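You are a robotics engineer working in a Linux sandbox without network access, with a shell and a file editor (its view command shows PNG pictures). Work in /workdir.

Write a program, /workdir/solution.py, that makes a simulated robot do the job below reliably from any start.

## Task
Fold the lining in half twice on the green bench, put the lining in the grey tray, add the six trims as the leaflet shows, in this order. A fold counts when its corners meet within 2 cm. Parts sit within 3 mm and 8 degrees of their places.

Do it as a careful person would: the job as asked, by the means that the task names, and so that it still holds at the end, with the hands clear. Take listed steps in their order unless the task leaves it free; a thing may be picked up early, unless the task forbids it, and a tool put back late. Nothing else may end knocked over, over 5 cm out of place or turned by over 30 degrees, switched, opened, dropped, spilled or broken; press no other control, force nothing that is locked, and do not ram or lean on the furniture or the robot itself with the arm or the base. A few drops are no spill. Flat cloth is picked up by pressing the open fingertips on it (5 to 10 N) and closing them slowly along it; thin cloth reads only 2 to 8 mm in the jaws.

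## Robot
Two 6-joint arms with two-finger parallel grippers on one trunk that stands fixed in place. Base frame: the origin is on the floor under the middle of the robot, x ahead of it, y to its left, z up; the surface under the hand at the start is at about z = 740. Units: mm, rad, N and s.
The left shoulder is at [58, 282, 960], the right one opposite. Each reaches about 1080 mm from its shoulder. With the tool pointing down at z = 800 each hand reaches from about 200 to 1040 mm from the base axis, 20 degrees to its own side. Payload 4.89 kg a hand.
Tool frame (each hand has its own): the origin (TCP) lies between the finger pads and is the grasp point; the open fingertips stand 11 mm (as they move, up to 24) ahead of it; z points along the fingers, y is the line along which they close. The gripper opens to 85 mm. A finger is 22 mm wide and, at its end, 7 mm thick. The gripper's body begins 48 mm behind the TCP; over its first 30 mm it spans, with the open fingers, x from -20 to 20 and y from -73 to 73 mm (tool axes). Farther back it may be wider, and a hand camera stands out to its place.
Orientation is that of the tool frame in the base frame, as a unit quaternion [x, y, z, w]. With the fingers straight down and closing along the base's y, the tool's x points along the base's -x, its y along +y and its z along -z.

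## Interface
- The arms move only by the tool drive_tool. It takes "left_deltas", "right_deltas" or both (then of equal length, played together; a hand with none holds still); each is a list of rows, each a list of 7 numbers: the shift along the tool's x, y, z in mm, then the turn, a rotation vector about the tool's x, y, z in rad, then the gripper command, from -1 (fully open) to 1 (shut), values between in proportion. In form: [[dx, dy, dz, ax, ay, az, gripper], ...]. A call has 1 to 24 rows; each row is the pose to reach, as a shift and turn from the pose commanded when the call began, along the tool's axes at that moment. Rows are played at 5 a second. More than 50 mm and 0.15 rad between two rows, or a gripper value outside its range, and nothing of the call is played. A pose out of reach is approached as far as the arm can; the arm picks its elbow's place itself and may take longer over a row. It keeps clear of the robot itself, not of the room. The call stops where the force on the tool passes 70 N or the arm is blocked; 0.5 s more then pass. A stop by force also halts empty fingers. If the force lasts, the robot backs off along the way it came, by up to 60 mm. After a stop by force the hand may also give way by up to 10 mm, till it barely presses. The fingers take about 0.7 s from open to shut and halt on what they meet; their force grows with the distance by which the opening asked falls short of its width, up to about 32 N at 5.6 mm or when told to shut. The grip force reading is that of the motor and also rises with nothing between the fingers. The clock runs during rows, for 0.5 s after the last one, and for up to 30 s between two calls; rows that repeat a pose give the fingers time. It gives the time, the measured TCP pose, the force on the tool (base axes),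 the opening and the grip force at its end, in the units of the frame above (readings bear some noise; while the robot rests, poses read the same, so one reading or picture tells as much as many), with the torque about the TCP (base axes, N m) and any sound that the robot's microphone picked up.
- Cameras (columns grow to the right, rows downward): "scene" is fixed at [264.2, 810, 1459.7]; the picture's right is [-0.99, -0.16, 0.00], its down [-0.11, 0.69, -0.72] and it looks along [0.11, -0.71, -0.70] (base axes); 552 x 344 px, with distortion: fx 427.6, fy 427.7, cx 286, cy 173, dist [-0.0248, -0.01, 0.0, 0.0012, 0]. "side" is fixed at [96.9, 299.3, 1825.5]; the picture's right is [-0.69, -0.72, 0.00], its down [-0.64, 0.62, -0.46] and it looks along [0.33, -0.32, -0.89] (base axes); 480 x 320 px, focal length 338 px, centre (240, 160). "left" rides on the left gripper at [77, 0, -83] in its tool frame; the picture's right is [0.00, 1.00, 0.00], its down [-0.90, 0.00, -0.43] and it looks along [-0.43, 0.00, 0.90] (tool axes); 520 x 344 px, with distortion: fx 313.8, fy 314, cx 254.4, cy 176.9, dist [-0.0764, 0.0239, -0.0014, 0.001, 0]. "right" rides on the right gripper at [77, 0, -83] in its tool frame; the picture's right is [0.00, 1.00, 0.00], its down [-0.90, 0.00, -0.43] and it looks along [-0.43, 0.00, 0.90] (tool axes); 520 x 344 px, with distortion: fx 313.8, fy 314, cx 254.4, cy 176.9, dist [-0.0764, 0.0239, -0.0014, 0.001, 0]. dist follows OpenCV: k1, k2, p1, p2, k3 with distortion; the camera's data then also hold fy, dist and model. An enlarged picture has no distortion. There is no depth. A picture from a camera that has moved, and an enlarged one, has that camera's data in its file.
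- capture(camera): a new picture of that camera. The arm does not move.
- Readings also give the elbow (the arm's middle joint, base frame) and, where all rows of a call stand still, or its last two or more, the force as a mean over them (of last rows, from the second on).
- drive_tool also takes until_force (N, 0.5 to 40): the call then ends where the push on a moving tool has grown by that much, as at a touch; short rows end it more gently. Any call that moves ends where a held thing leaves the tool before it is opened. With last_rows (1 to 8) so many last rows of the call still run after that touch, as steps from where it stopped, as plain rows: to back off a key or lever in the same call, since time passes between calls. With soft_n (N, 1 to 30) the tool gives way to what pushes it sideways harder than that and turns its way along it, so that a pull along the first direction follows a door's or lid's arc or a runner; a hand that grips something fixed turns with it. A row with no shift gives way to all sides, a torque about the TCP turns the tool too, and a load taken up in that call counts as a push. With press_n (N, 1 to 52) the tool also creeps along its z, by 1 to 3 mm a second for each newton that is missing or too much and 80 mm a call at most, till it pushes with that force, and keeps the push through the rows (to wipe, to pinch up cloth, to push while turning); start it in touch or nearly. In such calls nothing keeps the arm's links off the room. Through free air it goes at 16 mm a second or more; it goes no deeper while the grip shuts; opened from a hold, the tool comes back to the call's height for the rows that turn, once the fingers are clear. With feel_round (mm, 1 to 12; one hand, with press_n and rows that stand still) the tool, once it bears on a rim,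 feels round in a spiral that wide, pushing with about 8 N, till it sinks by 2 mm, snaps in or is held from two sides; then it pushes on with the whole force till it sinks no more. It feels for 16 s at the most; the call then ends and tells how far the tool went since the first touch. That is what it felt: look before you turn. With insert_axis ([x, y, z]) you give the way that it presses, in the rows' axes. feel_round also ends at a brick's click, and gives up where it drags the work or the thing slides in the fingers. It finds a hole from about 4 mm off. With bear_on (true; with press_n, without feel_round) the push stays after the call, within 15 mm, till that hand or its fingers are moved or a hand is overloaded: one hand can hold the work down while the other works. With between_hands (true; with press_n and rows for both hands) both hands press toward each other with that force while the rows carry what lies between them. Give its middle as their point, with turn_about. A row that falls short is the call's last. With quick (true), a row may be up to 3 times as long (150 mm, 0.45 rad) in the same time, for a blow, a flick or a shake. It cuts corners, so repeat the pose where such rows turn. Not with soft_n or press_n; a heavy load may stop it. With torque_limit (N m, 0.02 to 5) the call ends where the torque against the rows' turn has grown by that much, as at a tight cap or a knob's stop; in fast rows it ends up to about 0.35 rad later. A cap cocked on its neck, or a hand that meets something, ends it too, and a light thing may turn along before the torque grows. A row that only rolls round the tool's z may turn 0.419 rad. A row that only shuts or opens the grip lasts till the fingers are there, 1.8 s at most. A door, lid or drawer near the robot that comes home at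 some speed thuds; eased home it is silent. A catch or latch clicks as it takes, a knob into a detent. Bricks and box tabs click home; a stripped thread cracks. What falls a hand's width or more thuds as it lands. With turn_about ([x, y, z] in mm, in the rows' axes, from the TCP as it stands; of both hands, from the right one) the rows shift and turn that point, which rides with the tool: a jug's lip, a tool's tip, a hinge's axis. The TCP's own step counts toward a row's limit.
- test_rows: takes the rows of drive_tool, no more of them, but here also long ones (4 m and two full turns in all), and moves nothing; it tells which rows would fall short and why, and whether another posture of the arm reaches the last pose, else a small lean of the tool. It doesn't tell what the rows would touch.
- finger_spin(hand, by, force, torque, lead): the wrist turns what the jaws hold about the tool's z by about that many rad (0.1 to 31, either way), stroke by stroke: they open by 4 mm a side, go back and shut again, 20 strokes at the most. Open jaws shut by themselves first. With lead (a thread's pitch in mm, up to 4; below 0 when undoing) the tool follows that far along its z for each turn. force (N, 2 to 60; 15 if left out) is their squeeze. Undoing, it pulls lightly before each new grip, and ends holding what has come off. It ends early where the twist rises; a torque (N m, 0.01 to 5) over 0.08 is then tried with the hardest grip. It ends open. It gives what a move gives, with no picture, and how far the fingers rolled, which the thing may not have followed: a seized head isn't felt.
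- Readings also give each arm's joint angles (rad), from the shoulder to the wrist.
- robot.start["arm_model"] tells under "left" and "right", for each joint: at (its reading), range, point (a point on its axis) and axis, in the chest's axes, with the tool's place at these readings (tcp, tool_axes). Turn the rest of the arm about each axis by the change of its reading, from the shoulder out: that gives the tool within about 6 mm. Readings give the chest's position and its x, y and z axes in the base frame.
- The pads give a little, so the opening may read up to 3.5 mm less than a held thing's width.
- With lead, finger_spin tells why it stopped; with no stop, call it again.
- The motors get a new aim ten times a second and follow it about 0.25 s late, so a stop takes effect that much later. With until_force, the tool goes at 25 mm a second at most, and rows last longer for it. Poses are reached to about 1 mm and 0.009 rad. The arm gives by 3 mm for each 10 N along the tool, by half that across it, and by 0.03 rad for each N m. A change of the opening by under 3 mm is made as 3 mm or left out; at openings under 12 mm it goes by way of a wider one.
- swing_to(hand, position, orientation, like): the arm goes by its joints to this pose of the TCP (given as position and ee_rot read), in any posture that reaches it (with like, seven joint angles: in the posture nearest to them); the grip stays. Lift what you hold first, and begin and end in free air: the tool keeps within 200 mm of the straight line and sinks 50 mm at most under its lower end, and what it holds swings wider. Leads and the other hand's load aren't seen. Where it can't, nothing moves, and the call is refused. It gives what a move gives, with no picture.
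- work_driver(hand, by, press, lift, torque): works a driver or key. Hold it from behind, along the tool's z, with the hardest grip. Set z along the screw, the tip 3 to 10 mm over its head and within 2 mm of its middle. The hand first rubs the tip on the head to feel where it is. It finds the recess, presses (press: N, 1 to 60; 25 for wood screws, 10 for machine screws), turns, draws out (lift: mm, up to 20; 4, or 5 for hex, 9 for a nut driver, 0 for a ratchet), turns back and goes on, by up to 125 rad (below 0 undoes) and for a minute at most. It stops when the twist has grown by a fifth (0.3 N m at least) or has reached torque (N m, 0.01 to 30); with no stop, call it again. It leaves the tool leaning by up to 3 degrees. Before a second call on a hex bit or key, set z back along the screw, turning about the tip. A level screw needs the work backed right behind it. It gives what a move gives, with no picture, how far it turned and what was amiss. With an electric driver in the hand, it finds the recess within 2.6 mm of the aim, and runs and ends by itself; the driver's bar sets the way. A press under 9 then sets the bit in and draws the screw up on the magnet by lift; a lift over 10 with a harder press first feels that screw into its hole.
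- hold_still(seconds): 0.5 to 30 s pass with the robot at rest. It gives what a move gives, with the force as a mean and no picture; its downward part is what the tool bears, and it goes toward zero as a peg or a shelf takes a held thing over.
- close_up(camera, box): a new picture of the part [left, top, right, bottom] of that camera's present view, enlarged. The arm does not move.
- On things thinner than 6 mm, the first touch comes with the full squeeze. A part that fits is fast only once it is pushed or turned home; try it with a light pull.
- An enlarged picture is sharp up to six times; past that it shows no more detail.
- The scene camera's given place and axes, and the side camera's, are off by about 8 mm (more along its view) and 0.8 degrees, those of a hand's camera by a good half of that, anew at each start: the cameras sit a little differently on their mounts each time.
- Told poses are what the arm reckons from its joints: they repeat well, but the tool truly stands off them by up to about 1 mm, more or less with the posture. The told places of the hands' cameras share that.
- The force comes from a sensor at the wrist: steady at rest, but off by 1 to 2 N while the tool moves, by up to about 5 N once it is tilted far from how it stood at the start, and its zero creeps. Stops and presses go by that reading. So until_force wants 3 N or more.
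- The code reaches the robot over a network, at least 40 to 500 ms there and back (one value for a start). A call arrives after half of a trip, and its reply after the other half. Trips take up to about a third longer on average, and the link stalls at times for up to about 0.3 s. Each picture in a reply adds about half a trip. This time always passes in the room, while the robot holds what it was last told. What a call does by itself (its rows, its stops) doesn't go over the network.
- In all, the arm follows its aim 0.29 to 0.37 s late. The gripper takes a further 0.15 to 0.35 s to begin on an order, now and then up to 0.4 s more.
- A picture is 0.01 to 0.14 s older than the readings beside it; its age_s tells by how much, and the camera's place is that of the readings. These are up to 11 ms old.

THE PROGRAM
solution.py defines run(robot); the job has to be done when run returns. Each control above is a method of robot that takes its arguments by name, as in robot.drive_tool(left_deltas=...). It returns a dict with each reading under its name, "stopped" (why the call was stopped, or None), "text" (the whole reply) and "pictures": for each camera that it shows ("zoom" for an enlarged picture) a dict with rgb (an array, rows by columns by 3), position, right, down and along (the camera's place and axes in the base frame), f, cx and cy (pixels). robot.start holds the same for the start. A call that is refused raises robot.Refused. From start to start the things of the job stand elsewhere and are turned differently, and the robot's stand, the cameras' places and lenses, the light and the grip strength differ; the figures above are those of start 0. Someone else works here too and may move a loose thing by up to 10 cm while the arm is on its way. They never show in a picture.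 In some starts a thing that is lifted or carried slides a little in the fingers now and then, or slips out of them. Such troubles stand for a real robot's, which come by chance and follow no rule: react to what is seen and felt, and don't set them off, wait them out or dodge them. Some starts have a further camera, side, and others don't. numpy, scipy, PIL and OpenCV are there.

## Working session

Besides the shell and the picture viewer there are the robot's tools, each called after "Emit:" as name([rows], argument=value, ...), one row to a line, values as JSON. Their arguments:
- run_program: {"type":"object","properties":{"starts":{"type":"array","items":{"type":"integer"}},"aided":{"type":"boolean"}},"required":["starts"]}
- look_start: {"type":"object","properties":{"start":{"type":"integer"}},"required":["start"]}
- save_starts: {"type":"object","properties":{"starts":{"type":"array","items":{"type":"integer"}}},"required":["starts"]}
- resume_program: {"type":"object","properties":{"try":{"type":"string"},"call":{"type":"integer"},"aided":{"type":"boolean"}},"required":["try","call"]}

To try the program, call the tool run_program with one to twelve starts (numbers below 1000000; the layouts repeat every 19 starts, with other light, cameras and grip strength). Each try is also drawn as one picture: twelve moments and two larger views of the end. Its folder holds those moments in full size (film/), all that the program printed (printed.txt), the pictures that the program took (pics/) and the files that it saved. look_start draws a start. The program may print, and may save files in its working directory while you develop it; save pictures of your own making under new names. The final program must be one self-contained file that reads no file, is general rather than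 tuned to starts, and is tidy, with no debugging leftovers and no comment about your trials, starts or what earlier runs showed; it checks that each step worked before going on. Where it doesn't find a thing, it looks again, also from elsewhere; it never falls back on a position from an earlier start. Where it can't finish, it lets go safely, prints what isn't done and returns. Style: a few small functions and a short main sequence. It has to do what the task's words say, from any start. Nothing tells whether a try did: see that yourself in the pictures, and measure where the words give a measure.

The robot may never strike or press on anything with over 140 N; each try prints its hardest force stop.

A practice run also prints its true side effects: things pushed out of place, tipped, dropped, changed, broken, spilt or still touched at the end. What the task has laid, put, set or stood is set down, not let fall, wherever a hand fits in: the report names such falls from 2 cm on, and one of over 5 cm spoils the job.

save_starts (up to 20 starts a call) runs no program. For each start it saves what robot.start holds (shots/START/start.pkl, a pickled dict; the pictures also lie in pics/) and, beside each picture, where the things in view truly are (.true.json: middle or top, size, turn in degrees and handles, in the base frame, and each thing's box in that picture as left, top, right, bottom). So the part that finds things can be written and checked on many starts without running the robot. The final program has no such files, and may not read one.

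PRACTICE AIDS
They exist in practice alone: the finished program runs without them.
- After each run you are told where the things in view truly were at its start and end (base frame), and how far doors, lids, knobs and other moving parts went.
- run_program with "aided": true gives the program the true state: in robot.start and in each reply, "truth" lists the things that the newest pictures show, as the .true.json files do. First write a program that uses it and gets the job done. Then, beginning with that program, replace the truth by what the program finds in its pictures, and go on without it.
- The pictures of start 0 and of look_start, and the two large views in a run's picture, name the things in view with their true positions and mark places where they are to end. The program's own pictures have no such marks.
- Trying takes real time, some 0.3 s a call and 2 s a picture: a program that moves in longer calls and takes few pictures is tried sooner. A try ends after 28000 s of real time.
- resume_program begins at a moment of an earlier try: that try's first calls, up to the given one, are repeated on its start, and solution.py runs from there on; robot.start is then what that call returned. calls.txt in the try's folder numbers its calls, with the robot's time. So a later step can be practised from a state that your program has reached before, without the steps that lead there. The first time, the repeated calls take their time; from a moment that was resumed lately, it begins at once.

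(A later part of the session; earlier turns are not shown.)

```bash
cd /workdir; wc -l dev/*.py; cat dev/p1_core.py
```

```text
   10 dev/check.py
   96 dev/dbg.py
   30 dev/e40.py
   19 dev/e41.py
   46 dev/e42.py
   21 dev/e43.py
  305 dev/p1_core.py
  104 dev/p2_clothsee.py
   83 dev/p3_survey.py
  143 dev/p4_spread.py
  149 dev/p5_fold.py
    2 dev/sub.py
   56 dev/t_cal.py
   47 dev/t_cal2.py
   17 dev/t_corn.py
   12 dev/t_tray0.py
 1140 total
"""Spreads the lining, folds it twice, lays it in the tray and adds the six trims.

Lengths are in mm, in the base frame. Everything is found with the two hand cameras.
"""
import re

import cv2
import numpy as np
from scipy import ndimage
from scipy.optimize import least_squares
from scipy.spatial.transform import Rotation

HANDS = ('left', 'right')
SHOULDER = {'left': np.array([60., 420.]), 'right': np.array([60., -420.])}
REACH = 880.            # from a shoulder's axis, with the tool pointing down
BENCH = 740.
TRAVEL = 1080.          # tool height that clears everything on the bench
OPEN = 85.
FINGERS = 24.           # the shut fingertips stand this far ahead of the TCP
X, Y, Z = np.eye(3)
CAMERA_AT = np.array([77., 0., -83.])
CAMERA_AXIS = np.array([-0.4305, 0., 0.9026])
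CAMERA_TILT = 25.5


class Failed(Exception):
    """A step could not be done."""


# ---------------------------------------------------------------- geometry

def unit(v):
    return np.asarray(v, float) / np.linalg.norm(v)


def at(xy, z):
    return np.array([xy[0], xy[1], z], float)


def heading(v):
    return np.degrees(np.arctan2(v[1], v[0]))


def bearing(degrees):
    return np.array([np.cos(np.radians(degrees)), np.sin(np.radians(degrees))])


def leftward(v):
    return np.array([-v[1], v[0]])


def half_turn(degrees, around=0.):
    """The angle, give or take half turns, that lies nearest to `around`."""
    return (degrees - around + 90) % 180 - 90 + around


def tool(yaw=0., lean=0.):
    """Tool axes: fingers down, leaning away from the camera's side by `lean`, turned by `yaw`."""
    return Rotation.from_euler('yz', [180 - lean, yaw], degrees=True).as_matrix()


def turn(axis, degrees):
    return Rotation.from_rotvec(unit(axis) * np.radians(degrees)).as_matrix()


def blend(axes, other, share):
    return axes @ Rotation.from_rotvec(Rotation.from_matrix(axes.T @ other).as_rotvec() * share).as_matrix()


def by_tips(tips, axes):
    """The pose that puts the shut fingertips at `tips`."""
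    return tips - axes[:, 2] * FINGERS, axes


def wrist(hand, place, axes):
    """Where the wrist and the forearm's end stand for a pose of the tool, and the heading of the arm."""
    side = 1 if hand == 'right' else -1
    centre = place - 242 * axes[:, 2]
    out = centre[:2] - SHOULDER[hand]
    course = heading(out) - side * np.degrees(np.arcsin(min(134 / np.linalg.norm(out), 1)))
    inward = side * at(leftward(bearing(course)), 0)
    return centre, centre + 100 * side * unit(np.cross(inward, axes[:, 2])) - 127 * inward, course


def off_body(hand, tips, axes):
    """The pose at `tips`, leaning outward as far as it takes to keep the wrist off the robot."""
    for lean in range(45):
        place, leaning = by_tips(tips, turn(Y, lean) @ axes)
        if np.linalg.norm(wrist(hand, place, leaning)[0][:2] - SHOULDER[hand]) > np.interp(place[2], [850, 1090], [290, 180]):
            break
    return place, leaning


def meeting(places, rays):
    """The point nearest to all the rays, and by how much they miss it."""
    across = np.eye(3) - np.asarray(rays)[:, :, None] * np.asarray(rays)[:, None]
    point = np.linalg.solve(across.sum(0), np.einsum('nij,nj->i', across, places))
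    return point, np.linalg.norm(np.einsum('nij,nj->ni', across, point - places), axis=1).max()


# ---------------------------------------------------------------- cameras

class View:
    """A picture with its camera; `fix` corrects the camera's place on its mount."""

    def __init__(self, picture, fix=np.zeros(6)):
        told = np.array([picture['right'], picture['down'], picture['along']]).T
        self.picture, self.rgb = picture, picture['rgb']
        self.place = picture['position'] + told @ fix[:3]
        self.axes = told @ Rotation.from_rotvec(fix[3:]).as_matrix()
        self.lens = np.array([[picture['f'], 0, picture['cx']],
                              [0, picture.get('fy', picture['f']), picture['cy']], [0, 0, 1]])
        self.dist = np.array(picture.get('dist', np.zeros(5)), float)

    def rays(self, pixels):
        flat = cv2.undistortPoints(np.reshape(pixels, (-1, 1, 2)).astype(float), self.lens, self.dist)[:, 0]
        rays = np.c_[flat, np.ones(len(flat))] @ self.axes.T
        return rays / np.linalg.norm(rays, axis=1, keepdims=True)

    def points(self, pixels, z):
        rays = self.rays(pixels)
        return self.place + rays * (z - self.place[2]) / rays[:, 2:]

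    def pixels(self, points):
        seen = (np.asarray(points, float) - self.place) @ self.axes
        depth = np.maximum(seen[..., 2], 1.)
        x, y = seen[..., 0] / depth, seen[..., 1] / depth
        k1, k2, p1, p2, k3 = self.dist
        r2 = np.minimum(x * x + y * y, 2.)
        gain = 1 + r2 * (k1 + r2 * (k2 + r2 * k3))
        bent = np.stack([x * gain + 2 * p1 * x * y + p2 * (r2 + 2 * x * x),
                         y * gain + 2 * p2 * x * y + p1 * (r2 + 2 * y * y)], -1)
        return bent * np.diag(self.lens)[:2] + self.lens[:2, 2]

    def plan(self, origin, size, z, cell=1.):
        """The picture laid on the level z: rows run along x and columns along y from `origin`."""
        x, y = np.meshgrid(*(o + np.arange(0, s, cell) for o, s in zip(origin, size)), indexing='ij')
        uv = self.pixels(np.stack([x, y, np.full_like(x, z)], -1)).astype(np.float32)
        return cv2.remap(self.rgb, uv[..., 0], uv[..., 1], cv2.INTER_CUBIC)


def feature_tracks(pictures):
    """Rows of (track, picture, column, row) for the features that three pictures or more share."""
    beside_fingers = np.full(pictures[0]['rgb'].shape[:2], 255, np.uint8)
    beside_fingers[215:, :165] = beside_fingers[215:, 345:] = 0
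    sift = cv2.SIFT_create(contrastThreshold=0.02, enable_precise_upscale=True)
    found = [sift.detectAndCompute(cv2.cvtColor(p['rgb'], cv2.COLOR_RGB2GRAY), beside_fingers) for p in pictures]
    tracks = {}
    for i, (spots, marks) in enumerate(found):
        for j, (other_spots, other_marks) in enumerate(found):
            if i != j and min(len(spots), len(other_spots)) > 2:
                for best, second in cv2.BFMatcher().knnMatch(marks, other_marks, 2):
                    if best.distance < 0.75 * second.distance:
                        track = tracks.setdefault((i, best.queryIdx), [(i, *spots[best.queryIdx].pt)])
                        track.append((j, *other_spots[best.trainIdx].pt))
    return np.array([(n, *sight) for n, track in enumerate(tracks.values()) if len(track) > 2 for sight in track])


def mount_error(pictures):
    """The shift and turn of a hand camera that make the rays to shared features meet."""
    scale = np.array([5, 5, 5, .01, .01, .01])

    def misses(x, sights):
        track = sights[:, 0].astype(int)
        rays, places = np.zeros((2, len(sights), 3))
        for j in np.unique(sights[:, 1]).astype(int):
            view, mine = View(pictures[j], x * scale), sights[:, 1] == j
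            rays[mine], places[mine] = view.rays(sights[mine, 2:]), view.place
        across = np.eye(3) - rays[:, :, None] * rays[:, None]
        a, b = np.zeros((track.max() + 1, 3, 3)) + 1e-9 * np.eye(3), np.zeros((track.max() + 1, 3, 1))
        np.add.at(a, track, across)
        np.add.at(b, track, across @ places[:, :, None])
        towards = np.linalg.solve(a, b)[track, :, 0] - places
        return pictures[0]['f'] * np.cross(rays, towards / np.linalg.norm(towards, axis=1, keepdims=True))

    sights, x = feature_tracks(pictures), np.zeros(6)
    for gate in (12, 3, 1.2):
        if len(sights) < 100:
            return None
        kept = sights[~np.isin(sights[:, 0], sights[np.linalg.norm(misses(x, sights), axis=1) > gate, 0])]
        if len(kept) < 100:
            return None
        x = least_squares(lambda v: np.r_[misses(v, kept).ravel(), v], x, loss='soft_l1', f_scale=gate / 4).x
    return x * scale


# ---------------------------------------------------------------- motion

class Rig:
    """The robot, moved by poses in the base frame."""

    def __init__(self, robot):
        self.robot, self.state = robot, robot.start
        self.opening = {hand: OPEN for hand in HANDS}
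        self.fix = {hand: np.zeros(6) for hand in HANDS}

    def place(self, hand):
        return np.array(self.state[hand + '_position'], float)

    def axes(self, hand):
        return Rotation.from_quat(self.state[hand + '_ee_rot']).as_matrix()

    def tips(self, hand):
        return self.place(hand) + self.axes(hand)[:, 2] * FINGERS

    def gap(self, hand):
        return self.state[hand + '_finger_gap']

    def force(self, hand):
        return np.array(self.state[hand + '_wrist_force'], float)

    def drive(self, rows, **options):
        """Plays rows of (shift, turn, opening) for each hand; tells the row that ended the call early, if any."""
        deltas = {hand + '_deltas': [[*map(float, row[:6]), float(np.clip(1 - 2 * row[6] / OPEN, -1, 1))] for row in r]
                  for hand, r in rows.items()}
        self.state = self.robot.drive_tool(**deltas, **options)
        stop = self.state['stopped'] or ''
        short = np.array(re.findall(r'row (\d+):.*?short by ([\d.]+) mm and ([\d.]+) rad', self.state['text']), float)
        ends = [int(row) for row in re.findall(r'in row (\d+)', stop)] + [int(row) for row, _, _ in short]
        last = min(ends) - 1 if ends else None
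        self.opening.update({hand: r[-1 if last is None else min(last, len(r) - 1)][6] for hand, r in rows.items()})
        if any(mm > 8 or rad > 0.08 for _, mm, rad in short):
            raise Failed('an arm could not get where it had to')
        if stop and not self.touched() and 'left the tool' not in stop:
            raise Failed('a hand met something')
        return last

    def touched(self):
        return 'as much as was asked' in (self.state['stopped'] or '')

    def press(self, rows, force):
        """Plays rows without turns while the tools press, going on where the cloth shifts in the fingers."""
        rows = {hand: np.array(r, float) for hand, r in rows.items()}
        while len(next(iter(rows.values()))):
            last = self.drive(rows, press_n=force)
            if last is None:
                break
            rows = {hand: r[last + 1:] - np.r_[r[min(last, len(r) - 1), :6], 0] for hand, r in rows.items()}

    def plot(self, paths, step):
        """Poses at most `step` apart through each hand's goals, starting where it stands."""
        poses = {hand: [(self.place(hand), self.axes(hand))] for hand in paths}
        for goals in zip(*paths.values()):
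            legs = {hand: (*poses[hand][-1], place, poses[hand][-1][1] if axes is None else axes)
                    for hand, (place, axes) in zip(paths, goals)}
            count = 1 + int(max(max(np.linalg.norm(end - start) / step, Rotation.from_matrix(old.T @ new).magnitude() / 0.14)
                                for start, old, end, new in legs.values()))
            for hand, (start, old, end, new) in legs.items():
                poses[hand] += [(start + (end - start) * k, blend(old, new, k)) for k in np.arange(1, count + 1) / count]
        return poses

    def move(self, paths, step=48., **options):
        """Moves each hand through its list of (place, axes), in time with the other; tells if a touch ended it."""
        poses = self.plot(paths, step)
        count = len(next(iter(poses.values()))) - 1
        for first in range(0, count, 24):
            rows = {}
            for hand, track in poses.items():
                origin, frame = track[first]
                rows[hand] = [[*frame.T @ (place - origin), *Rotation.from_matrix(frame.T @ axes).as_rotvec(),
                               self.opening[hand]] for place, axes in track[first + 1:first + 25]]
            last = self.drive(rows, **options)
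            if self.touched():
                return True
            if last is not None:
                rest = min(first + last + 2, count + (not self.state['stopped']))
                return self.move({hand: track[rest:] for hand, track in poses.items()}, step, **options)
        return False

    def go(self, hand, place, axes=None, **options):
        return self.move({hand: [(place, axes)]}, **options)

    def shift(self, hands, by, **options):
        return self.move({hand: [(self.place(hand) + by, None)] for hand in hands}, **options)

    def rise(self, hands, z):
        """Up to that height; an outstretched arm is drawn in on the way."""
        paths = {}
        for hand in hands:
            out = wrist(hand, self.place(hand), self.axes(hand))[0][:2] - SHOULDER[hand]
            if self.place(hand)[2] < z - 3:
                paths[hand] = [(at(self.place(hand)[:2] - unit(out) * max(np.linalg.norm(out) - 830, 0), z), None)]
        if paths:
            self.move(paths)

    def grip(self, hands, *openings):
        while openings:
            last = self.drive({hand: [[0] * 6 + [opening] for opening in openings] for hand in hands})
            openings = () if last is None else openings[last + 1:]

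    def wait(self, seconds=0.5):
        self.state = self.robot.hold_still(seconds=seconds)

    def look(self, hand, box=None):
        if box is None:
            return View(self.robot.capture(camera=hand)['pictures'][hand], self.fix[hand])
        return View(self.robot.close_up(camera=hand, box=box)['pictures']['zoom'], self.fix[hand])

    def look_at(self, hand, target, distance, yaw=0., slant=0.):
        """A picture of `target` from that far; the camera's axis is `slant` off the vertical."""
        axes = tool(yaw, slant - CAMERA_TILT)
        self.opening[hand] = OPEN
        self.go(hand, target - axes @ (CAMERA_AXIS * distance + CAMERA_AT), axes)
        self.wait()
        return self.look(hand)
```

```bash
cd /workdir; cat dev/p2_clothsee.py dev/p3_survey.py
```

```text
# ---------------------------------------------------------------- seeing the lining

SIDE = 310.             # of the square lining
MAP_ORIGIN, MAP_SIZE = np.array([100., -950.]), np.array([800., 1400.])


def hsv(rgb, blur=1.):
    return np.moveaxis(cv2.cvtColor(cv2.GaussianBlur(rgb, (0, 0), blur), cv2.COLOR_RGB2HSV).astype(float), -1, 0)


def largest(mask):
    labels, count = ndimage.label(mask)
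    return labels == 1 + np.argmax(np.bincount(labels.ravel())[1:]) if count else mask


def is_lining(rgb):
    """The patch that holds the most deep yellow, with its paler sheen."""
    hue, saturation, value = hsv(rgb)
    yellow = ndimage.binary_opening((hue > 16.5) & (hue < 36) & (saturation > 85) & (value > 35), iterations=2)
    labels, _ = ndimage.label(yellow)
    deep = np.bincount(labels[yellow & (saturation > 155) & (hue > 18.5)], minlength=1)
    return (labels == np.argmax(deep)) & (deep.max() > 200)


def warmth(rgb):
    return (rgb[..., 0] - rgb[..., 2]) / (rgb[..., 0] + rgb[..., 2] + 5)


def is_bench(rgb):
    hue, saturation, value = hsv(rgb)
    return (hue > 45) & (hue < 100) & (saturation > 35) & (value > 15)


class Lining:
    """The lining's outline and corners, from a picture taken above it."""

    def __init__(self, view, z=BENCH + 2):
        self.view, self.plan = view, view.plan(MAP_ORIGIN, MAP_SIZE, z)
        core = is_lining(self.plan)
        self.area, self.whole = 0., False
        if core.sum() < 4000:
            return
        soft = cv2.GaussianBlur(self.plan.astype(np.float32), (0, 0), 1.)
        near = ndimage.distance_transform_edt(~core)
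        rim = 0.4 * np.median(soft[core], 0) + 0.6 * np.median(soft[(near > 5) & (near < 12)], 0)
        self.mask = ndimage.binary_fill_holes(largest((warmth(soft) > warmth(rim)) & (near < 15)))
        outline = max(cv2.findContours(self.mask.astype(np.uint8), cv2.RETR_EXTERNAL, cv2.CHAIN_APPROX_NONE)[0], key=len)
        outline = ndimage.gaussian_filter1d(outline[:, 0, ::-1] + MAP_ORIGIN, 1.5, axis=0, mode='wrap')
        run = np.r_[0, np.cumsum(np.linalg.norm(np.diff(outline, axis=0), axis=1))]
        self.outline = np.stack([np.interp(np.arange(run[-1]), run, c) for c in outline.T], -1)
        self.area = float(self.mask.sum())
        self.centre = np.array(ndimage.center_of_mass(self.mask)) + MAP_ORIGIN
        self.shade = np.log(soft[..., :2].sum(-1) + 1)
        self.whole = np.mean(self.plan[(near > 4) & (near < 8)].max(1) == 0) < 0.002
        middle, _, angle = cv2.minAreaRect(self.outline.astype(np.float32))
        self.middle, self.ahead = np.array(middle), bearing((angle + 45) % 90 - 45)
        self.across = leftward(self.ahead)
        self.size = np.ptp(self.outline @ np.c_[self.ahead, self.across], axis=0)
        self.fill = self.area / self.size.prod()

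    def edge(self, start, way):
        """Where the outline is crossed on going from `start` along `way`."""
        along, aside = (self.outline - start) @ way, (self.outline - start) @ leftward(way)
        crossing = np.argsort(np.abs(aside) + 1e3 * (along < 0))[:16]
        return start + way * np.median(along[crossing])

    def corners(self):
        """The outline's tips, the likeliest true corner first."""
        ahead, behind = (np.roll(self.outline, k, 0) - self.outline for k in (-16, 16))
        angle = np.degrees(np.arctan2(ahead[:, 0] * behind[:, 1] - ahead[:, 1] * behind[:, 0],
                                      np.sum(ahead * behind, 1))) % 360
        tips = np.flatnonzero((angle == ndimage.minimum_filter1d(angle, 31, mode='wrap')) & (angle < 140))
        return sorted((Corner(self, i) for i in tips), key=lambda corner: corner.doubt)


class Corner:
    """A tip of the outline: its place, its two edges, and how unlike a flat corner it is."""

    def __init__(self, lining, index):
        outline, self.index = lining.outline, index
        arms = [outline[(index + way * np.arange(5, 45)) % len(outline)] for way in (1, -1)]
        self.edges = [unit(arm[15:25].mean(0) - arm[:10].mean(0)) for arm in arms]
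        self.place = outline[index]
        self.angle = np.degrees(np.arccos(np.clip(self.edges[0] @ self.edges[1], -1, 1)))
        normals = [np.array([-edge[1], edge[0]]) for edge in self.edges]
        self.bend = max(np.abs((arm - arm[:25].mean(0)) @ n).max() for arm, n in zip(arms, normals))
        self.blunt = max(abs((self.place - arm[:25].mean(0)) @ n) for arm, n in zip(arms, normals))
        u, v = np.meshgrid(np.arange(6, 40, 2.), np.arange(6, 40, 2.))
        inside = self.place + u.reshape(-1, 1) * self.edges[0] + v.reshape(-1, 1) * self.edges[1]
        self.uneven = np.std(ndimage.map_coordinates(lining.shade, (inside - MAP_ORIGIN).T, order=1, mode='nearest'))
        self.doubt = np.linalg.norm([(self.angle - 88) / 15, self.bend / 5, self.blunt / 3, self.uneven / 0.04])


def pointed_corner(view, guess, edges):
    """The ray to a corner that stands out in the air near `guess`, with its edges running along `edges`."""
    spots = np.argwhere(is_lining(view.rgb))[:, ::-1]
    near, *along = view.pixels([guess, *(guess + 30 * edge for edge in edges)])
    spots = spots[np.linalg.norm(spots - near, axis=1) < 60 * view.lens[0, 0] / np.linalg.norm(guess - view.place)]
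    if len(spots) < 50:
        raise Failed('the corner of the lining was not seen')
    out = spots @ -unit(sum(unit(end - near) for end in along))
    return view.rays(spots[out > out.max() - 2].mean(0))[0]


# ---------------------------------------------------------------- the survey

PARK = {'left': np.array([450., 380., TRAVEL]), 'right': np.array([450., -420., TRAVEL])}
SURVEY = [([480, -60, BENCH], 540, 0, 0), ([630, -40, 800], 450, 0, 10), ([600, 40, 800], 420, 60, 30),
          ([630, -40, 800], 380, 0, 45), ([600, -100, 800], 420, -60, 30), ([520, 80, 780], 430, 0, 25)]


def park(rig, *hands):
    """Straight up, then out of the way."""
    rig.rise(hands, TRAVEL - 100)
    rig.move({hand: [(PARK[hand], tool())] for hand in hands})


class Bench:
    """Where the bench is bare (or under the lining): a site for folding, and a spot with room to turn the lining."""

    def __init__(self, views):
        plans = [view.plan(MAP_ORIGIN, MAP_SIZE, BENCH, 4.) for view in views]
        bare = np.any([ndimage.binary_opening(is_bench(plan) | is_lining(plan)) for plan in plans], 0)
        bare = ndimage.binary_fill_holes(largest(ndimage.binary_closing(bare, iterations=2)))
        self.clearance = 4 * ndimage.distance_transform_edt(bare)
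        self.wall = MAP_ORIGIN[1] + 4 * np.median(np.argmax(bare[80:130], 1))
        for depth in range(360, 300, -8):
            fits = np.argwhere(ndimage.minimum_filter(bare, (depth // 4, 109), mode='constant')) * 4 + MAP_ORIGIN
            fits = fits[(fits[:, 1] > -480) & (fits[:, 1] < 0)]
            if len(fits):
                break
        else:
            raise Failed('there is no room on the bench to spread the lining')
        self.site = fits[fits[:, 1] > fits[:, 1].max() - 10].mean(0)
        roomy = np.argwhere(self.clearance >= min(self.clearance.max(), 228)) * 4 + MAP_ORIGIN
        self.spot = roomy[np.argmin(np.linalg.norm(roomy - self.site, axis=1))]

    def room(self, xy):
        return ndimage.map_coordinates(self.clearance, (np.reshape(xy, (-1, 2)) - MAP_ORIGIN).T / 4, order=1)

    def reached(self, xy, margin):
        """Whether the right hand can touch the bench there, clear of the robot, the wall and all that stands about."""
        out = xy - SHOULDER['right']
        return 185 < np.linalg.norm(out) < REACH and abs(leftward(unit(out)) @ xy) > 215 and \
            self.room(xy)[0] > 10 and self.room(xy + [max(300 - xy[0], 0), 0])[0] > margin and \
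            wrist('right', at(xy, BENCH), tool())[1][1] > self.wall + 85


def survey(rig):
    """Finds how each hand's camera really sits, from its pictures of the leaflet and the tray."""
    park(rig, *HANDS)
    views = []
    for hand in HANDS:
        pictures = []
        for shift in (0, -80, 80):
            pictures += [rig.look_at(hand, np.add(target, [0, shift, 0]), *how).picture for target, *how in SURVEY]
            fix = mount_error(pictures)
            if fix is not None:
                break
        else:
            raise Failed(f'the {hand} camera could not be calibrated')
        rig.fix[hand] = fix
        views += [View(picture, fix) for picture in pictures]
        if hand == 'right':
            views += [rig.look_at(hand, at([x, -500], BENCH), 540) for x in (620, 470)]
        else:
            park(rig, hand)
    return Bench(views)


def find_lining(rig, guess):
    """Looks from above until the whole lining is in the middle of the picture."""
    rig.rise(HANDS, TRAVEL - 100)
    if rig.place('left')[1] < 250:
        park(rig, 'left')
    elsewhere = [np.array(xy, float) for xy in ([450, -450], [450, -100], [600, -550], [450, 100])]
    for _ in range(8):
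        spot = np.clip(guess + [70, 0], [440, -560], [700, 60])
        lining = Lining(rig.look_at('right', at(spot, BENCH), 520))
        if lining.area and lining.whole and np.linalg.norm(lining.centre - guess) < 70:
            return lining
        if not lining.area and not elsewhere:
            break
        guess = lining.centre if lining.area else elsewhere.pop(0)
    raise Failed('the lining was not found')
```

```bash
cd /workdir; cat dev/p4_spread.py dev/p5_fold.py dev/e43.py
```

```text
# ---------------------------------------------------------------- spreading the lining

def slide(rig, opening, *stops):
    """Presses the right hand's fingertips on the cloth and slides it through the stops, each (place, axes)."""
    (start, axes), rig.opening['right'] = stops[0], opening
    rig.move({'right': [by_tips(at(start, BENCH + height), axes) for height in (160, 40)]})
    rig.go('right', *by_tips(at(start, BENCH + 4 - 13 * (opening / OPEN) ** 3), axes), step=10)
    rig.press({'right': [[0] * 6 + [opening]] * 6}, 7)
    level = rig.tips('right')[2]
    rig.move({'right': [by_tips(at(xy, level), axes) for xy, axes in stops[1:]]}, step=14, press_n=7)
    rig.shift(['right'], 60 * Z, step=25)


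def best_pull(bench, lining, pulled):
    """The start and end of the most promising pull at a tip of the lining; tips near `pulled` have just had one."""
    best = 0, None, None
    for corner in lining.corners():
        start = corner.place + 18 * unit(sum(corner.edges))
        if not bench.reached(start, 30):
            continue
        away = heading(unit(-sum(corner.edges)) + unit(corner.place - lining.centre))
        wanted = np.clip(260 - np.linalg.norm(corner.place - lining.centre), 40, 150) * (1.4 if lining.area < 55000 else 1)
        fresh = 0.1 if min((np.linalg.norm(start - end) for end in pulled), default=99) < 45 else 1
        for swerve in range(-60, 61, 10):
            way = bearing(away + swerve)
            for length in np.arange(30, wanted + 1, 10):
                if not bench.reached(start + length * way, 60):
                    break
                roomy = 1 + np.clip((bench.spot - lining.centre) @ way / 300, -0.5, 0.5)
                worth = fresh * roomy * length * np.cos(np.radians(swerve)) / (1 + corner.doubt / 3)
                if worth > best[0]:
                    best = worth, start, start + length * way
    if not best[0]:
        raise Failed('no corner of the lining is within reach')
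    return best[1:]


def unrolling(lining, underneath):
    """The start and end of a stroke that opens the largest turned corner; None if there is none."""
    square = [lining.middle + (a * lining.ahead * lining.size[0] + b * lining.across * lining.size[1]) / 2
              for a in (1, -1) for b in (1, -1)]
    inward = max((lining.outline[np.argmin(np.linalg.norm(lining.outline - tip, axis=1))] - tip for tip in square),
                 key=np.linalg.norm)
    depth, inward = np.linalg.norm(inward), unit(inward)
    fold = lining.edge(min(square, key=lambda tip: tip @ inward) + inward * (depth + 40), -inward)
    if depth < 30 or lining.area < 0.8 * SIDE ** 2:
        return None
    return (fold + inward * 15, fold + inward * (depth + 35)) if underneath else \
        (fold + inward * depth * 0.6, fold - inward * (depth + 20))


def ways_to_fold(lining):
    """The directions whose half of the lining, and a little more, lies flat; with the area missing elsewhere."""
    if np.abs(lining.size - SIDE - 6).max() > 9 or lining.fill < 0.82:
        return []
    ways = []
    for ahead in (lining.ahead, lining.across, -lining.ahead, -lining.across):
        along, aside = ((lining.outline - lining.middle) @ np.c_[ahead, leftward(ahead)]).T
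        inside = lining.size.mean() / 2 - np.maximum(np.abs(along), np.abs(aside))
        if inside[along > -30].max() < 9:
            ways.append(ahead)
    return sorted(ways, key=lambda ahead: abs(heading(ahead)))


def square_up(rig, bench, lining, ahead):
    """Turns the lining like a plate, where there is room for it, and brings it to the site."""
    angle = heading(ahead)
    stops = [(lining.middle, tool(angle / 2)), (bench.site, tool(-angle / 2))]
    if abs(angle) > 12:
        stops[1:1] = [(bench.spot, stops[0][1]), (bench.spot, tool()), (bench.spot, stops[1][1])]
    slide(rig, 75., *stops)


def spread_out(rig, bench):
    """Pulls the lining flat by its tips and brings it to the site. A near corner may stay tucked under."""
    lining, pulled, idle, underneath = find_lining(rig, bench.spot), [], 0, True
    for _ in range(18):
        ways, area = ways_to_fold(lining), lining.area
        stroke = unrolling(lining, underneath) if idle > 1 and not ways else None
        try:
            if ways and abs(heading(ways[0])) < 12 and np.linalg.norm(lining.middle - bench.site) < 60:
                return lining
            if ways:
                guess = bench.site
                square_up(rig, bench, lining, ways[0])
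            else:
                start, end = stroke or best_pull(bench, lining, pulled[-2:])
                guess, pulled = lining.centre + (end - start) / 2, pulled + [end]
                axes = max((off_body('right', at(xy, BENCH), tool())[1] for xy in (start, (start + end) / 2, end)),
                           key=lambda a: a[2, 2])
                slide(rig, 0., (start, axes), (end, axes))
        except Failed:
            guess = lining.centre
            put_down(rig)
        lining = find_lining(rig, guess)
        underneath ^= stroke is not None and lining.area < area - 300
        idle = 1 if stroke else 0 if lining.area > area + 2500 else idle + 1
    raise Failed('the lining could not be spread flat')


# ---------------------------------------------------------------- taking cloth

SIGN = {'left': 1, 'right': -1}
INSET = 13.             # the lining is pinched this far from its edge


def pinch(rig, poses, opening):
    """Presses the open fingertips on the cloth and closes them slowly along it; a pose is (place, yaw)."""
    rig.opening.update(dict.fromkeys(poses, opening))
    rig.move({hand: [by_tips(at(xy, BENCH + height), tool(yaw)) for height in (200, 30)] for hand, (xy, yaw) in poses.items()})
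    rig.move({hand: [by_tips(at(xy, BENCH + 3), tool(yaw))] for hand, (xy, yaw) in poses.items()}, step=8)
    openings = [opening] * 8 + [*np.linspace(opening, 0, int(opening / 4) + 2)[1:], 0, 0, 0]
    rig.press({hand: [[0] * 6 + [now] for now in openings] for hand in poses}, 7)
    rig.grip(poses, 0, 0)
    holding(rig, poses)


def holding(rig, hands):
    if min(rig.gap(hand) for hand in hands) < 0.8:
        raise Failed('the lining is not in the fingers')


def let_go(rig, hands):
    rig.grip(hands, *np.linspace(8, 60, 5), 60, 60)
    rig.shift(hands, 80 * Z, step=25)


def put_down(rig):
    """Lowers whatever cloth the hands still hold, and lets go of it."""
    shut = [hand for hand in HANDS if rig.opening[hand] < 15]
    held = [hand for hand in shut if rig.gap(hand) > 0.8]
    if held:
        drop = min(rig.tips(hand)[2] for hand in held) - BENCH - 15
        if drop > 60:
            rig.shift(held, -Z * (drop - 60), step=30)
        if drop > 0:
            rig.shift(held, -Z * min(drop, 60), until_force=5)
    if shut:
        rig.grip(shut, 10, 20, 30, 30, 30)
    for hand in HANDS:
        rig.rise([hand], min(rig.place(hand)[2] + 60, TRAVEL))


# ---------------------------------------------------------------- folding the lining

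V = dict(away=(-75, 0, 50), glide=[(215, 148, 0), (135, 118, 3), (40, 32, 10), (0, 8, 10)], speed=20, lift=(55, -60, 140), swing=35, tilt=60, azimuth=-100, ll=6, over=13, slack=9, a1=30, h3=12, regrip=44, sweep=((20, 10), (55, 7)))


def first_fold(rig, bench, lining):
    """Lifts the lining by the ends of its middle line and drapes it towards the robot; tells where the crease ends."""
    sides = {hand: lining.edge(lining.middle, SIGN[hand] * lining.across) for hand in HANDS}
    half = np.linalg.norm(sides['left'] - sides['right']) / 2
    pinches = {}
    for hand, side in sides.items():
        far = lining.edge(side - SIGN[hand] * lining.across * 25, lining.ahead)
        pinches[hand] = (far - lining.ahead * half + SIGN[hand] * lining.across * (25 - INSET),
                         heading(lining.ahead) - 90 * SIGN[hand])
    pinch(rig, pinches, 42.)
    crease = np.array([max(370, bench.site[0] - 115), bench.site[1]])

    def poses(hand, *way):
        return [off_body(hand, at(crease + [x, SIGN[hand] * (half - INSET)], BENCH + height),
                         turn(Y, -trail * (hand == 'right')) @ tool(-90 * SIGN[hand])) for x, height, trail in way]

    rig.move({hand: [(rig.place(hand) + 155 * Z, None), *poses(hand, V['glide'][0])] for hand in HANDS}, step=15)
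    rig.wait(1.5)
    holding(rig, HANDS)
    note('hang')
    rig.move({hand: poses(hand, *V['glide'][1:]) for hand in HANDS}, step=V['speed'])
    end = rig.tips('left')[:2]
    rig.grip(HANDS, 8, 14, 24, 24, 24)
    rig.move({hand: [(rig.place(hand) - rig.axes(hand)[:, 2] * 45, None)] for hand in HANDS}, step=8)
    return end


def is_strip(lining):
    return abs(lining.size[0] - SIDE / 2) < 20 and abs(lining.size[1] - SIDE - 5) < 20 and lining.fill > 0.85


def raise_end(rig, end):
    """The right hand takes the standing crease at its left end and lifts it, so that the two corners stand out."""
    rig.opening['right'] = V['regrip']
    rig.move({'right': [by_tips(at(end, BENCH + height), tool(90)) for height in (150, 30)]})
    rig.go('right', *by_tips(at(end, BENCH + 5), tool(90)), step=8)
    rig.grip(['right'], *np.linspace(V['regrip'], 0, 8)[1:], 0, 0, 0)
    holding(rig, ['right'])
    rig.move({'right': [by_tips(at(end, BENCH) + np.multiply(V['lift'], [k * k, k * k, k]),
                                turn(Y, -20 * k) @ turn(X, V['swing'] * k) @ tool(90)) for k in (1 / 3, 2 / 3, 1)]}, step=10)
    holding(rig, ['right'])


def take_corners(rig):
    """The left hand takes both layers beside the raised corners; tells how far from the corners it holds them."""
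    top = rig.tips('right') - INSET * rig.axes('right')[:, 0]
    corner = top + 135 * rig.axes('right')[:, 2]
    pointing = at(bearing(V['azimuth']) * np.sin(np.radians(V['tilt'])), -np.cos(np.radians(V['tilt'])))

    def grasp(back):
        down = unit(corner - top)
        up = -unit(down - pointing * (down @ pointing))
        return by_tips(corner - 30 * down + pointing * (20 - back), np.c_[up, np.cross(pointing, up), pointing])

    rig.opening['left'] = 60
    rig.go('left', corner + [0, 150, 190], tool(45, -25))
    places, rays = [], []
    for aside in (-90, 90):
        rig.go('left', corner + [aside, 75, 125], tool(90, -42))
        rig.wait()
        view = rig.look('left')
        places.append(view.place)
        rays.append(pointed_corner(view, corner, [unit(top - corner), unit([0, -1, -0.3])]))
    note('guess', corner)
    corner, miss = meeting(places, rays)
    if miss > 6 or abs(np.linalg.norm(corner - top) - 135) > 25:
        raise Failed('the corners of the lining were not found')
    note('corner', corner, miss, top, wrist('left', *grasp(0)))
    rig.go('left', *grasp(45), step=30)
    rig.go('left', *grasp(0), step=8)
    rig.grip(['left'], *np.linspace(60, 0, 10)[1:], 0, 0, 0)
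    holding(rig, HANDS)
    note('held', rig)
    return np.abs((corner - rig.tips('left')) @ rig.axes('left'))[[0, 2]]


def second_fold(rig, bench, strip, inset):
    """Draws the strip towards the tray by its held end, and lays this end on the other."""
    width = np.linalg.norm(rig.tips('left') - rig.tips('right')) - 3

    def tips(xy, height, over, trail, ahead=X[:2], slack=0):
        """Both hands' fingertips and axes; `over` is how far the end has been turned over, in degrees."""
        square = turn(Z, heading(ahead))
        return {'left': (at(xy, BENCH + height), square @ turn(Y, V['ll']) @ turn(X, trail) @ tool()),
                'right': (at(xy - ahead * (width - slack), BENCH + height + 2),
                          square @ turn(Y, np.interp(over, [135, 170], [-22, -15])) @ tool(90 - over))}

    def carry(*stages):
        rig.move({hand: [by_tips(*stage[hand]) for stage in stages] for hand in HANDS}, step=12)
        holding(rig, HANDS)

    x = strip.edge(strip.middle, strip.ahead)[0] - inset[0]
    tail = np.array([x + inset[0], np.clip(-200, *bench.site[1] + [-40, 25])])
    start = {hand: (rig.tips(hand), rig.axes(hand)) for hand in HANDS}
    level = tips(np.array([x, start['right'][0][1] + 20]), 115, 55, -30)
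    stages = []
    for k in np.linspace(0.2, 1, 5):
        mixed = {hand: start[hand][0] * (1 - k) + level[hand][0] * k for hand in HANDS}
        mixed['left'] = mixed['right'] + unit(mixed['left'] - mixed['right']) * width
        stages.append({hand: (mixed[hand], blend(start[hand][1], level[hand][1], k)) for hand in HANDS})
    carry(*stages, tips(np.array([x, tail[1] + 170]), 150, 70, -15), tips(np.array([x, tail[1] + 150]), 185, 85, -2))
    rig.wait(1)
    seen = Lining(rig.look('left'))
    corner = min(seen.corners(), key=lambda c: np.linalg.norm(c.place - tail)) if seen.area else None
    if corner is None or np.linalg.norm(corner.place - tail) > 45:
        raise Failed('the other end of the lining was not seen')
    ahead = max((unit(corner.place - seen.outline[(corner.index + k) % len(seen.outline)]) for k in (-90, 90)), key=lambda v: v[0])
    back = leftward(ahead)
    goal = corner.place - ahead * inset[0] + back * (inset[1] + V['over'])
    note('tail', corner.place, heading(ahead), width, inset)
    trail = next(t for t in range(V['a1'], -1, -3) if t < 3 or np.linalg.norm(
        wrist('left', *by_tips(*tips(goal, 12, 180, t, ahead)['left']))[0][:2] - SHOULDER['left']) < REACH)
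    carry(tips(goal + back * 130, 140, 100, 5, ahead), tips(goal + back * 65, 100, 135, trail / 2, ahead, V['slack'] / 2),
          tips(goal + back * 12, 42, 170, trail, ahead, V['slack']), tips(goal, V['h3'], 180, trail, ahead, V['slack']))
    note('down', rig)
    rig.grip(['right'], 8, 14, 20, 20, 20)
    out = -unit(rig.axes('right')[:, 2] + 0.2 * at(ahead, 0))
    rig.shift(['right'], 45 * out, step=6)
    rig.shift(['right'], 60 * Z)
    rig.go('right', *off_body('right', rig.tips('right') + V['away'], rig.axes('right')))
    rig.shift(['right'], 120 * Z)
    rig.grip(['left'], 8, 14, 20, 20, 20)
    rig.move({'left': [by_tips(*tips(goal - back * way, height, 180, 0, ahead)['left']) for way, height in V['sweep']]}, step=5)
    rig.shift(['left'], 40 * Z, step=10)
    rig.move({'left': [(rig.place('left') + [20, 30, 80], None), (rig.place('left') + [40, 300, 200], tool())]})
    return corner.place + (back - ahead) * SIDE / 4


def is_packet(lining):
    return np.abs(lining.size - SIDE / 2 - 5).max() < 16 and lining.fill > 0.88


def put_in_tray(rig, packet, home, back):
    """Draws the packet by its spine over the tray's wall, to lie at `home` with the spine towards `back`."""
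    spine = packet.edge(packet.middle, packet.across)
    held, yaw = spine - packet.across * 15, heading(packet.ahead) - 90
    pinch(rig, {'left': (held, yaw)}, 30.)
    end, axes = home + back * (packet.size[1] / 2 - 15), tool(heading(back) - 180)
    rig.move({'left': [by_tips(at(held + packet.across * far, BENCH + height), tool(yaw)) for far, height in ((5, 25), (25, 45))] +
              [by_tips(at(end - back * short, BENCH + height), axes) for short, height in ((150, 45), (40, 40), (0, 14))]}, step=12)
    holding(rig, ['left'])
    let_go(rig, ['left'])
TABLE = [{}, dict(over=8, sweep=((22, 12), (60, 10)))]
trace('find_lining', 'square_up', 'first_fold', 'raise_end', 'take_corners', 'second_fold', 'put_in_tray', 'survey', 'put_down', 'best_pull', 'unrolling', state=('pinch', 'slide'))
def run(robot):
    n = layout(robot); V.update(TABLE[n % 2]); log('VARIANT', n % 2)
    rig = Rig(robot); bench = survey(rig); keep(rig, bench); log('site', bench.site, 'spot', bench.spot, 'wall', bench.wall)
    tray = [t for t in truth('grey tray', robot.start) if 'top' in t] or [t for t in truth('grey tray') if 'top' in t]
    try:
        lining = spread_out(rig, bench); tlog('RESULT flat')
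        end = first_fold(rig, bench, lining)
        strip = find_lining(rig, end + [60, -140]); tlog('RESULT strip ' + str(is_strip(strip)))
        if not is_strip(strip): return
        raise_end(rig, end)
        middle = second_fold(rig, bench, strip, take_corners(rig))
        packet = find_lining(rig, middle); rig.look('right', [180, 90, 340, 200]); park(rig, 'right'); rel('RESULT packet ' + _short(packet).split('[\'')[0])
        home = np.array(tray[0]['top'][:2])
        put_in_tray(rig, packet, home, Y[:2])
        packet = Lining(rig.look_at('left', at(home + [50, 0], BENCH), 350), 750); rel('RESULT tray ' + _short(packet).split('[\'')[0])
    except Failed as e:
        log('RESULT FAILED', e, st(rig)); rig.look('left'); rig.look('right')
    except Exception as e:
        import traceback; log('RESULT CRASH', traceback.format_exc()[-300:])
```

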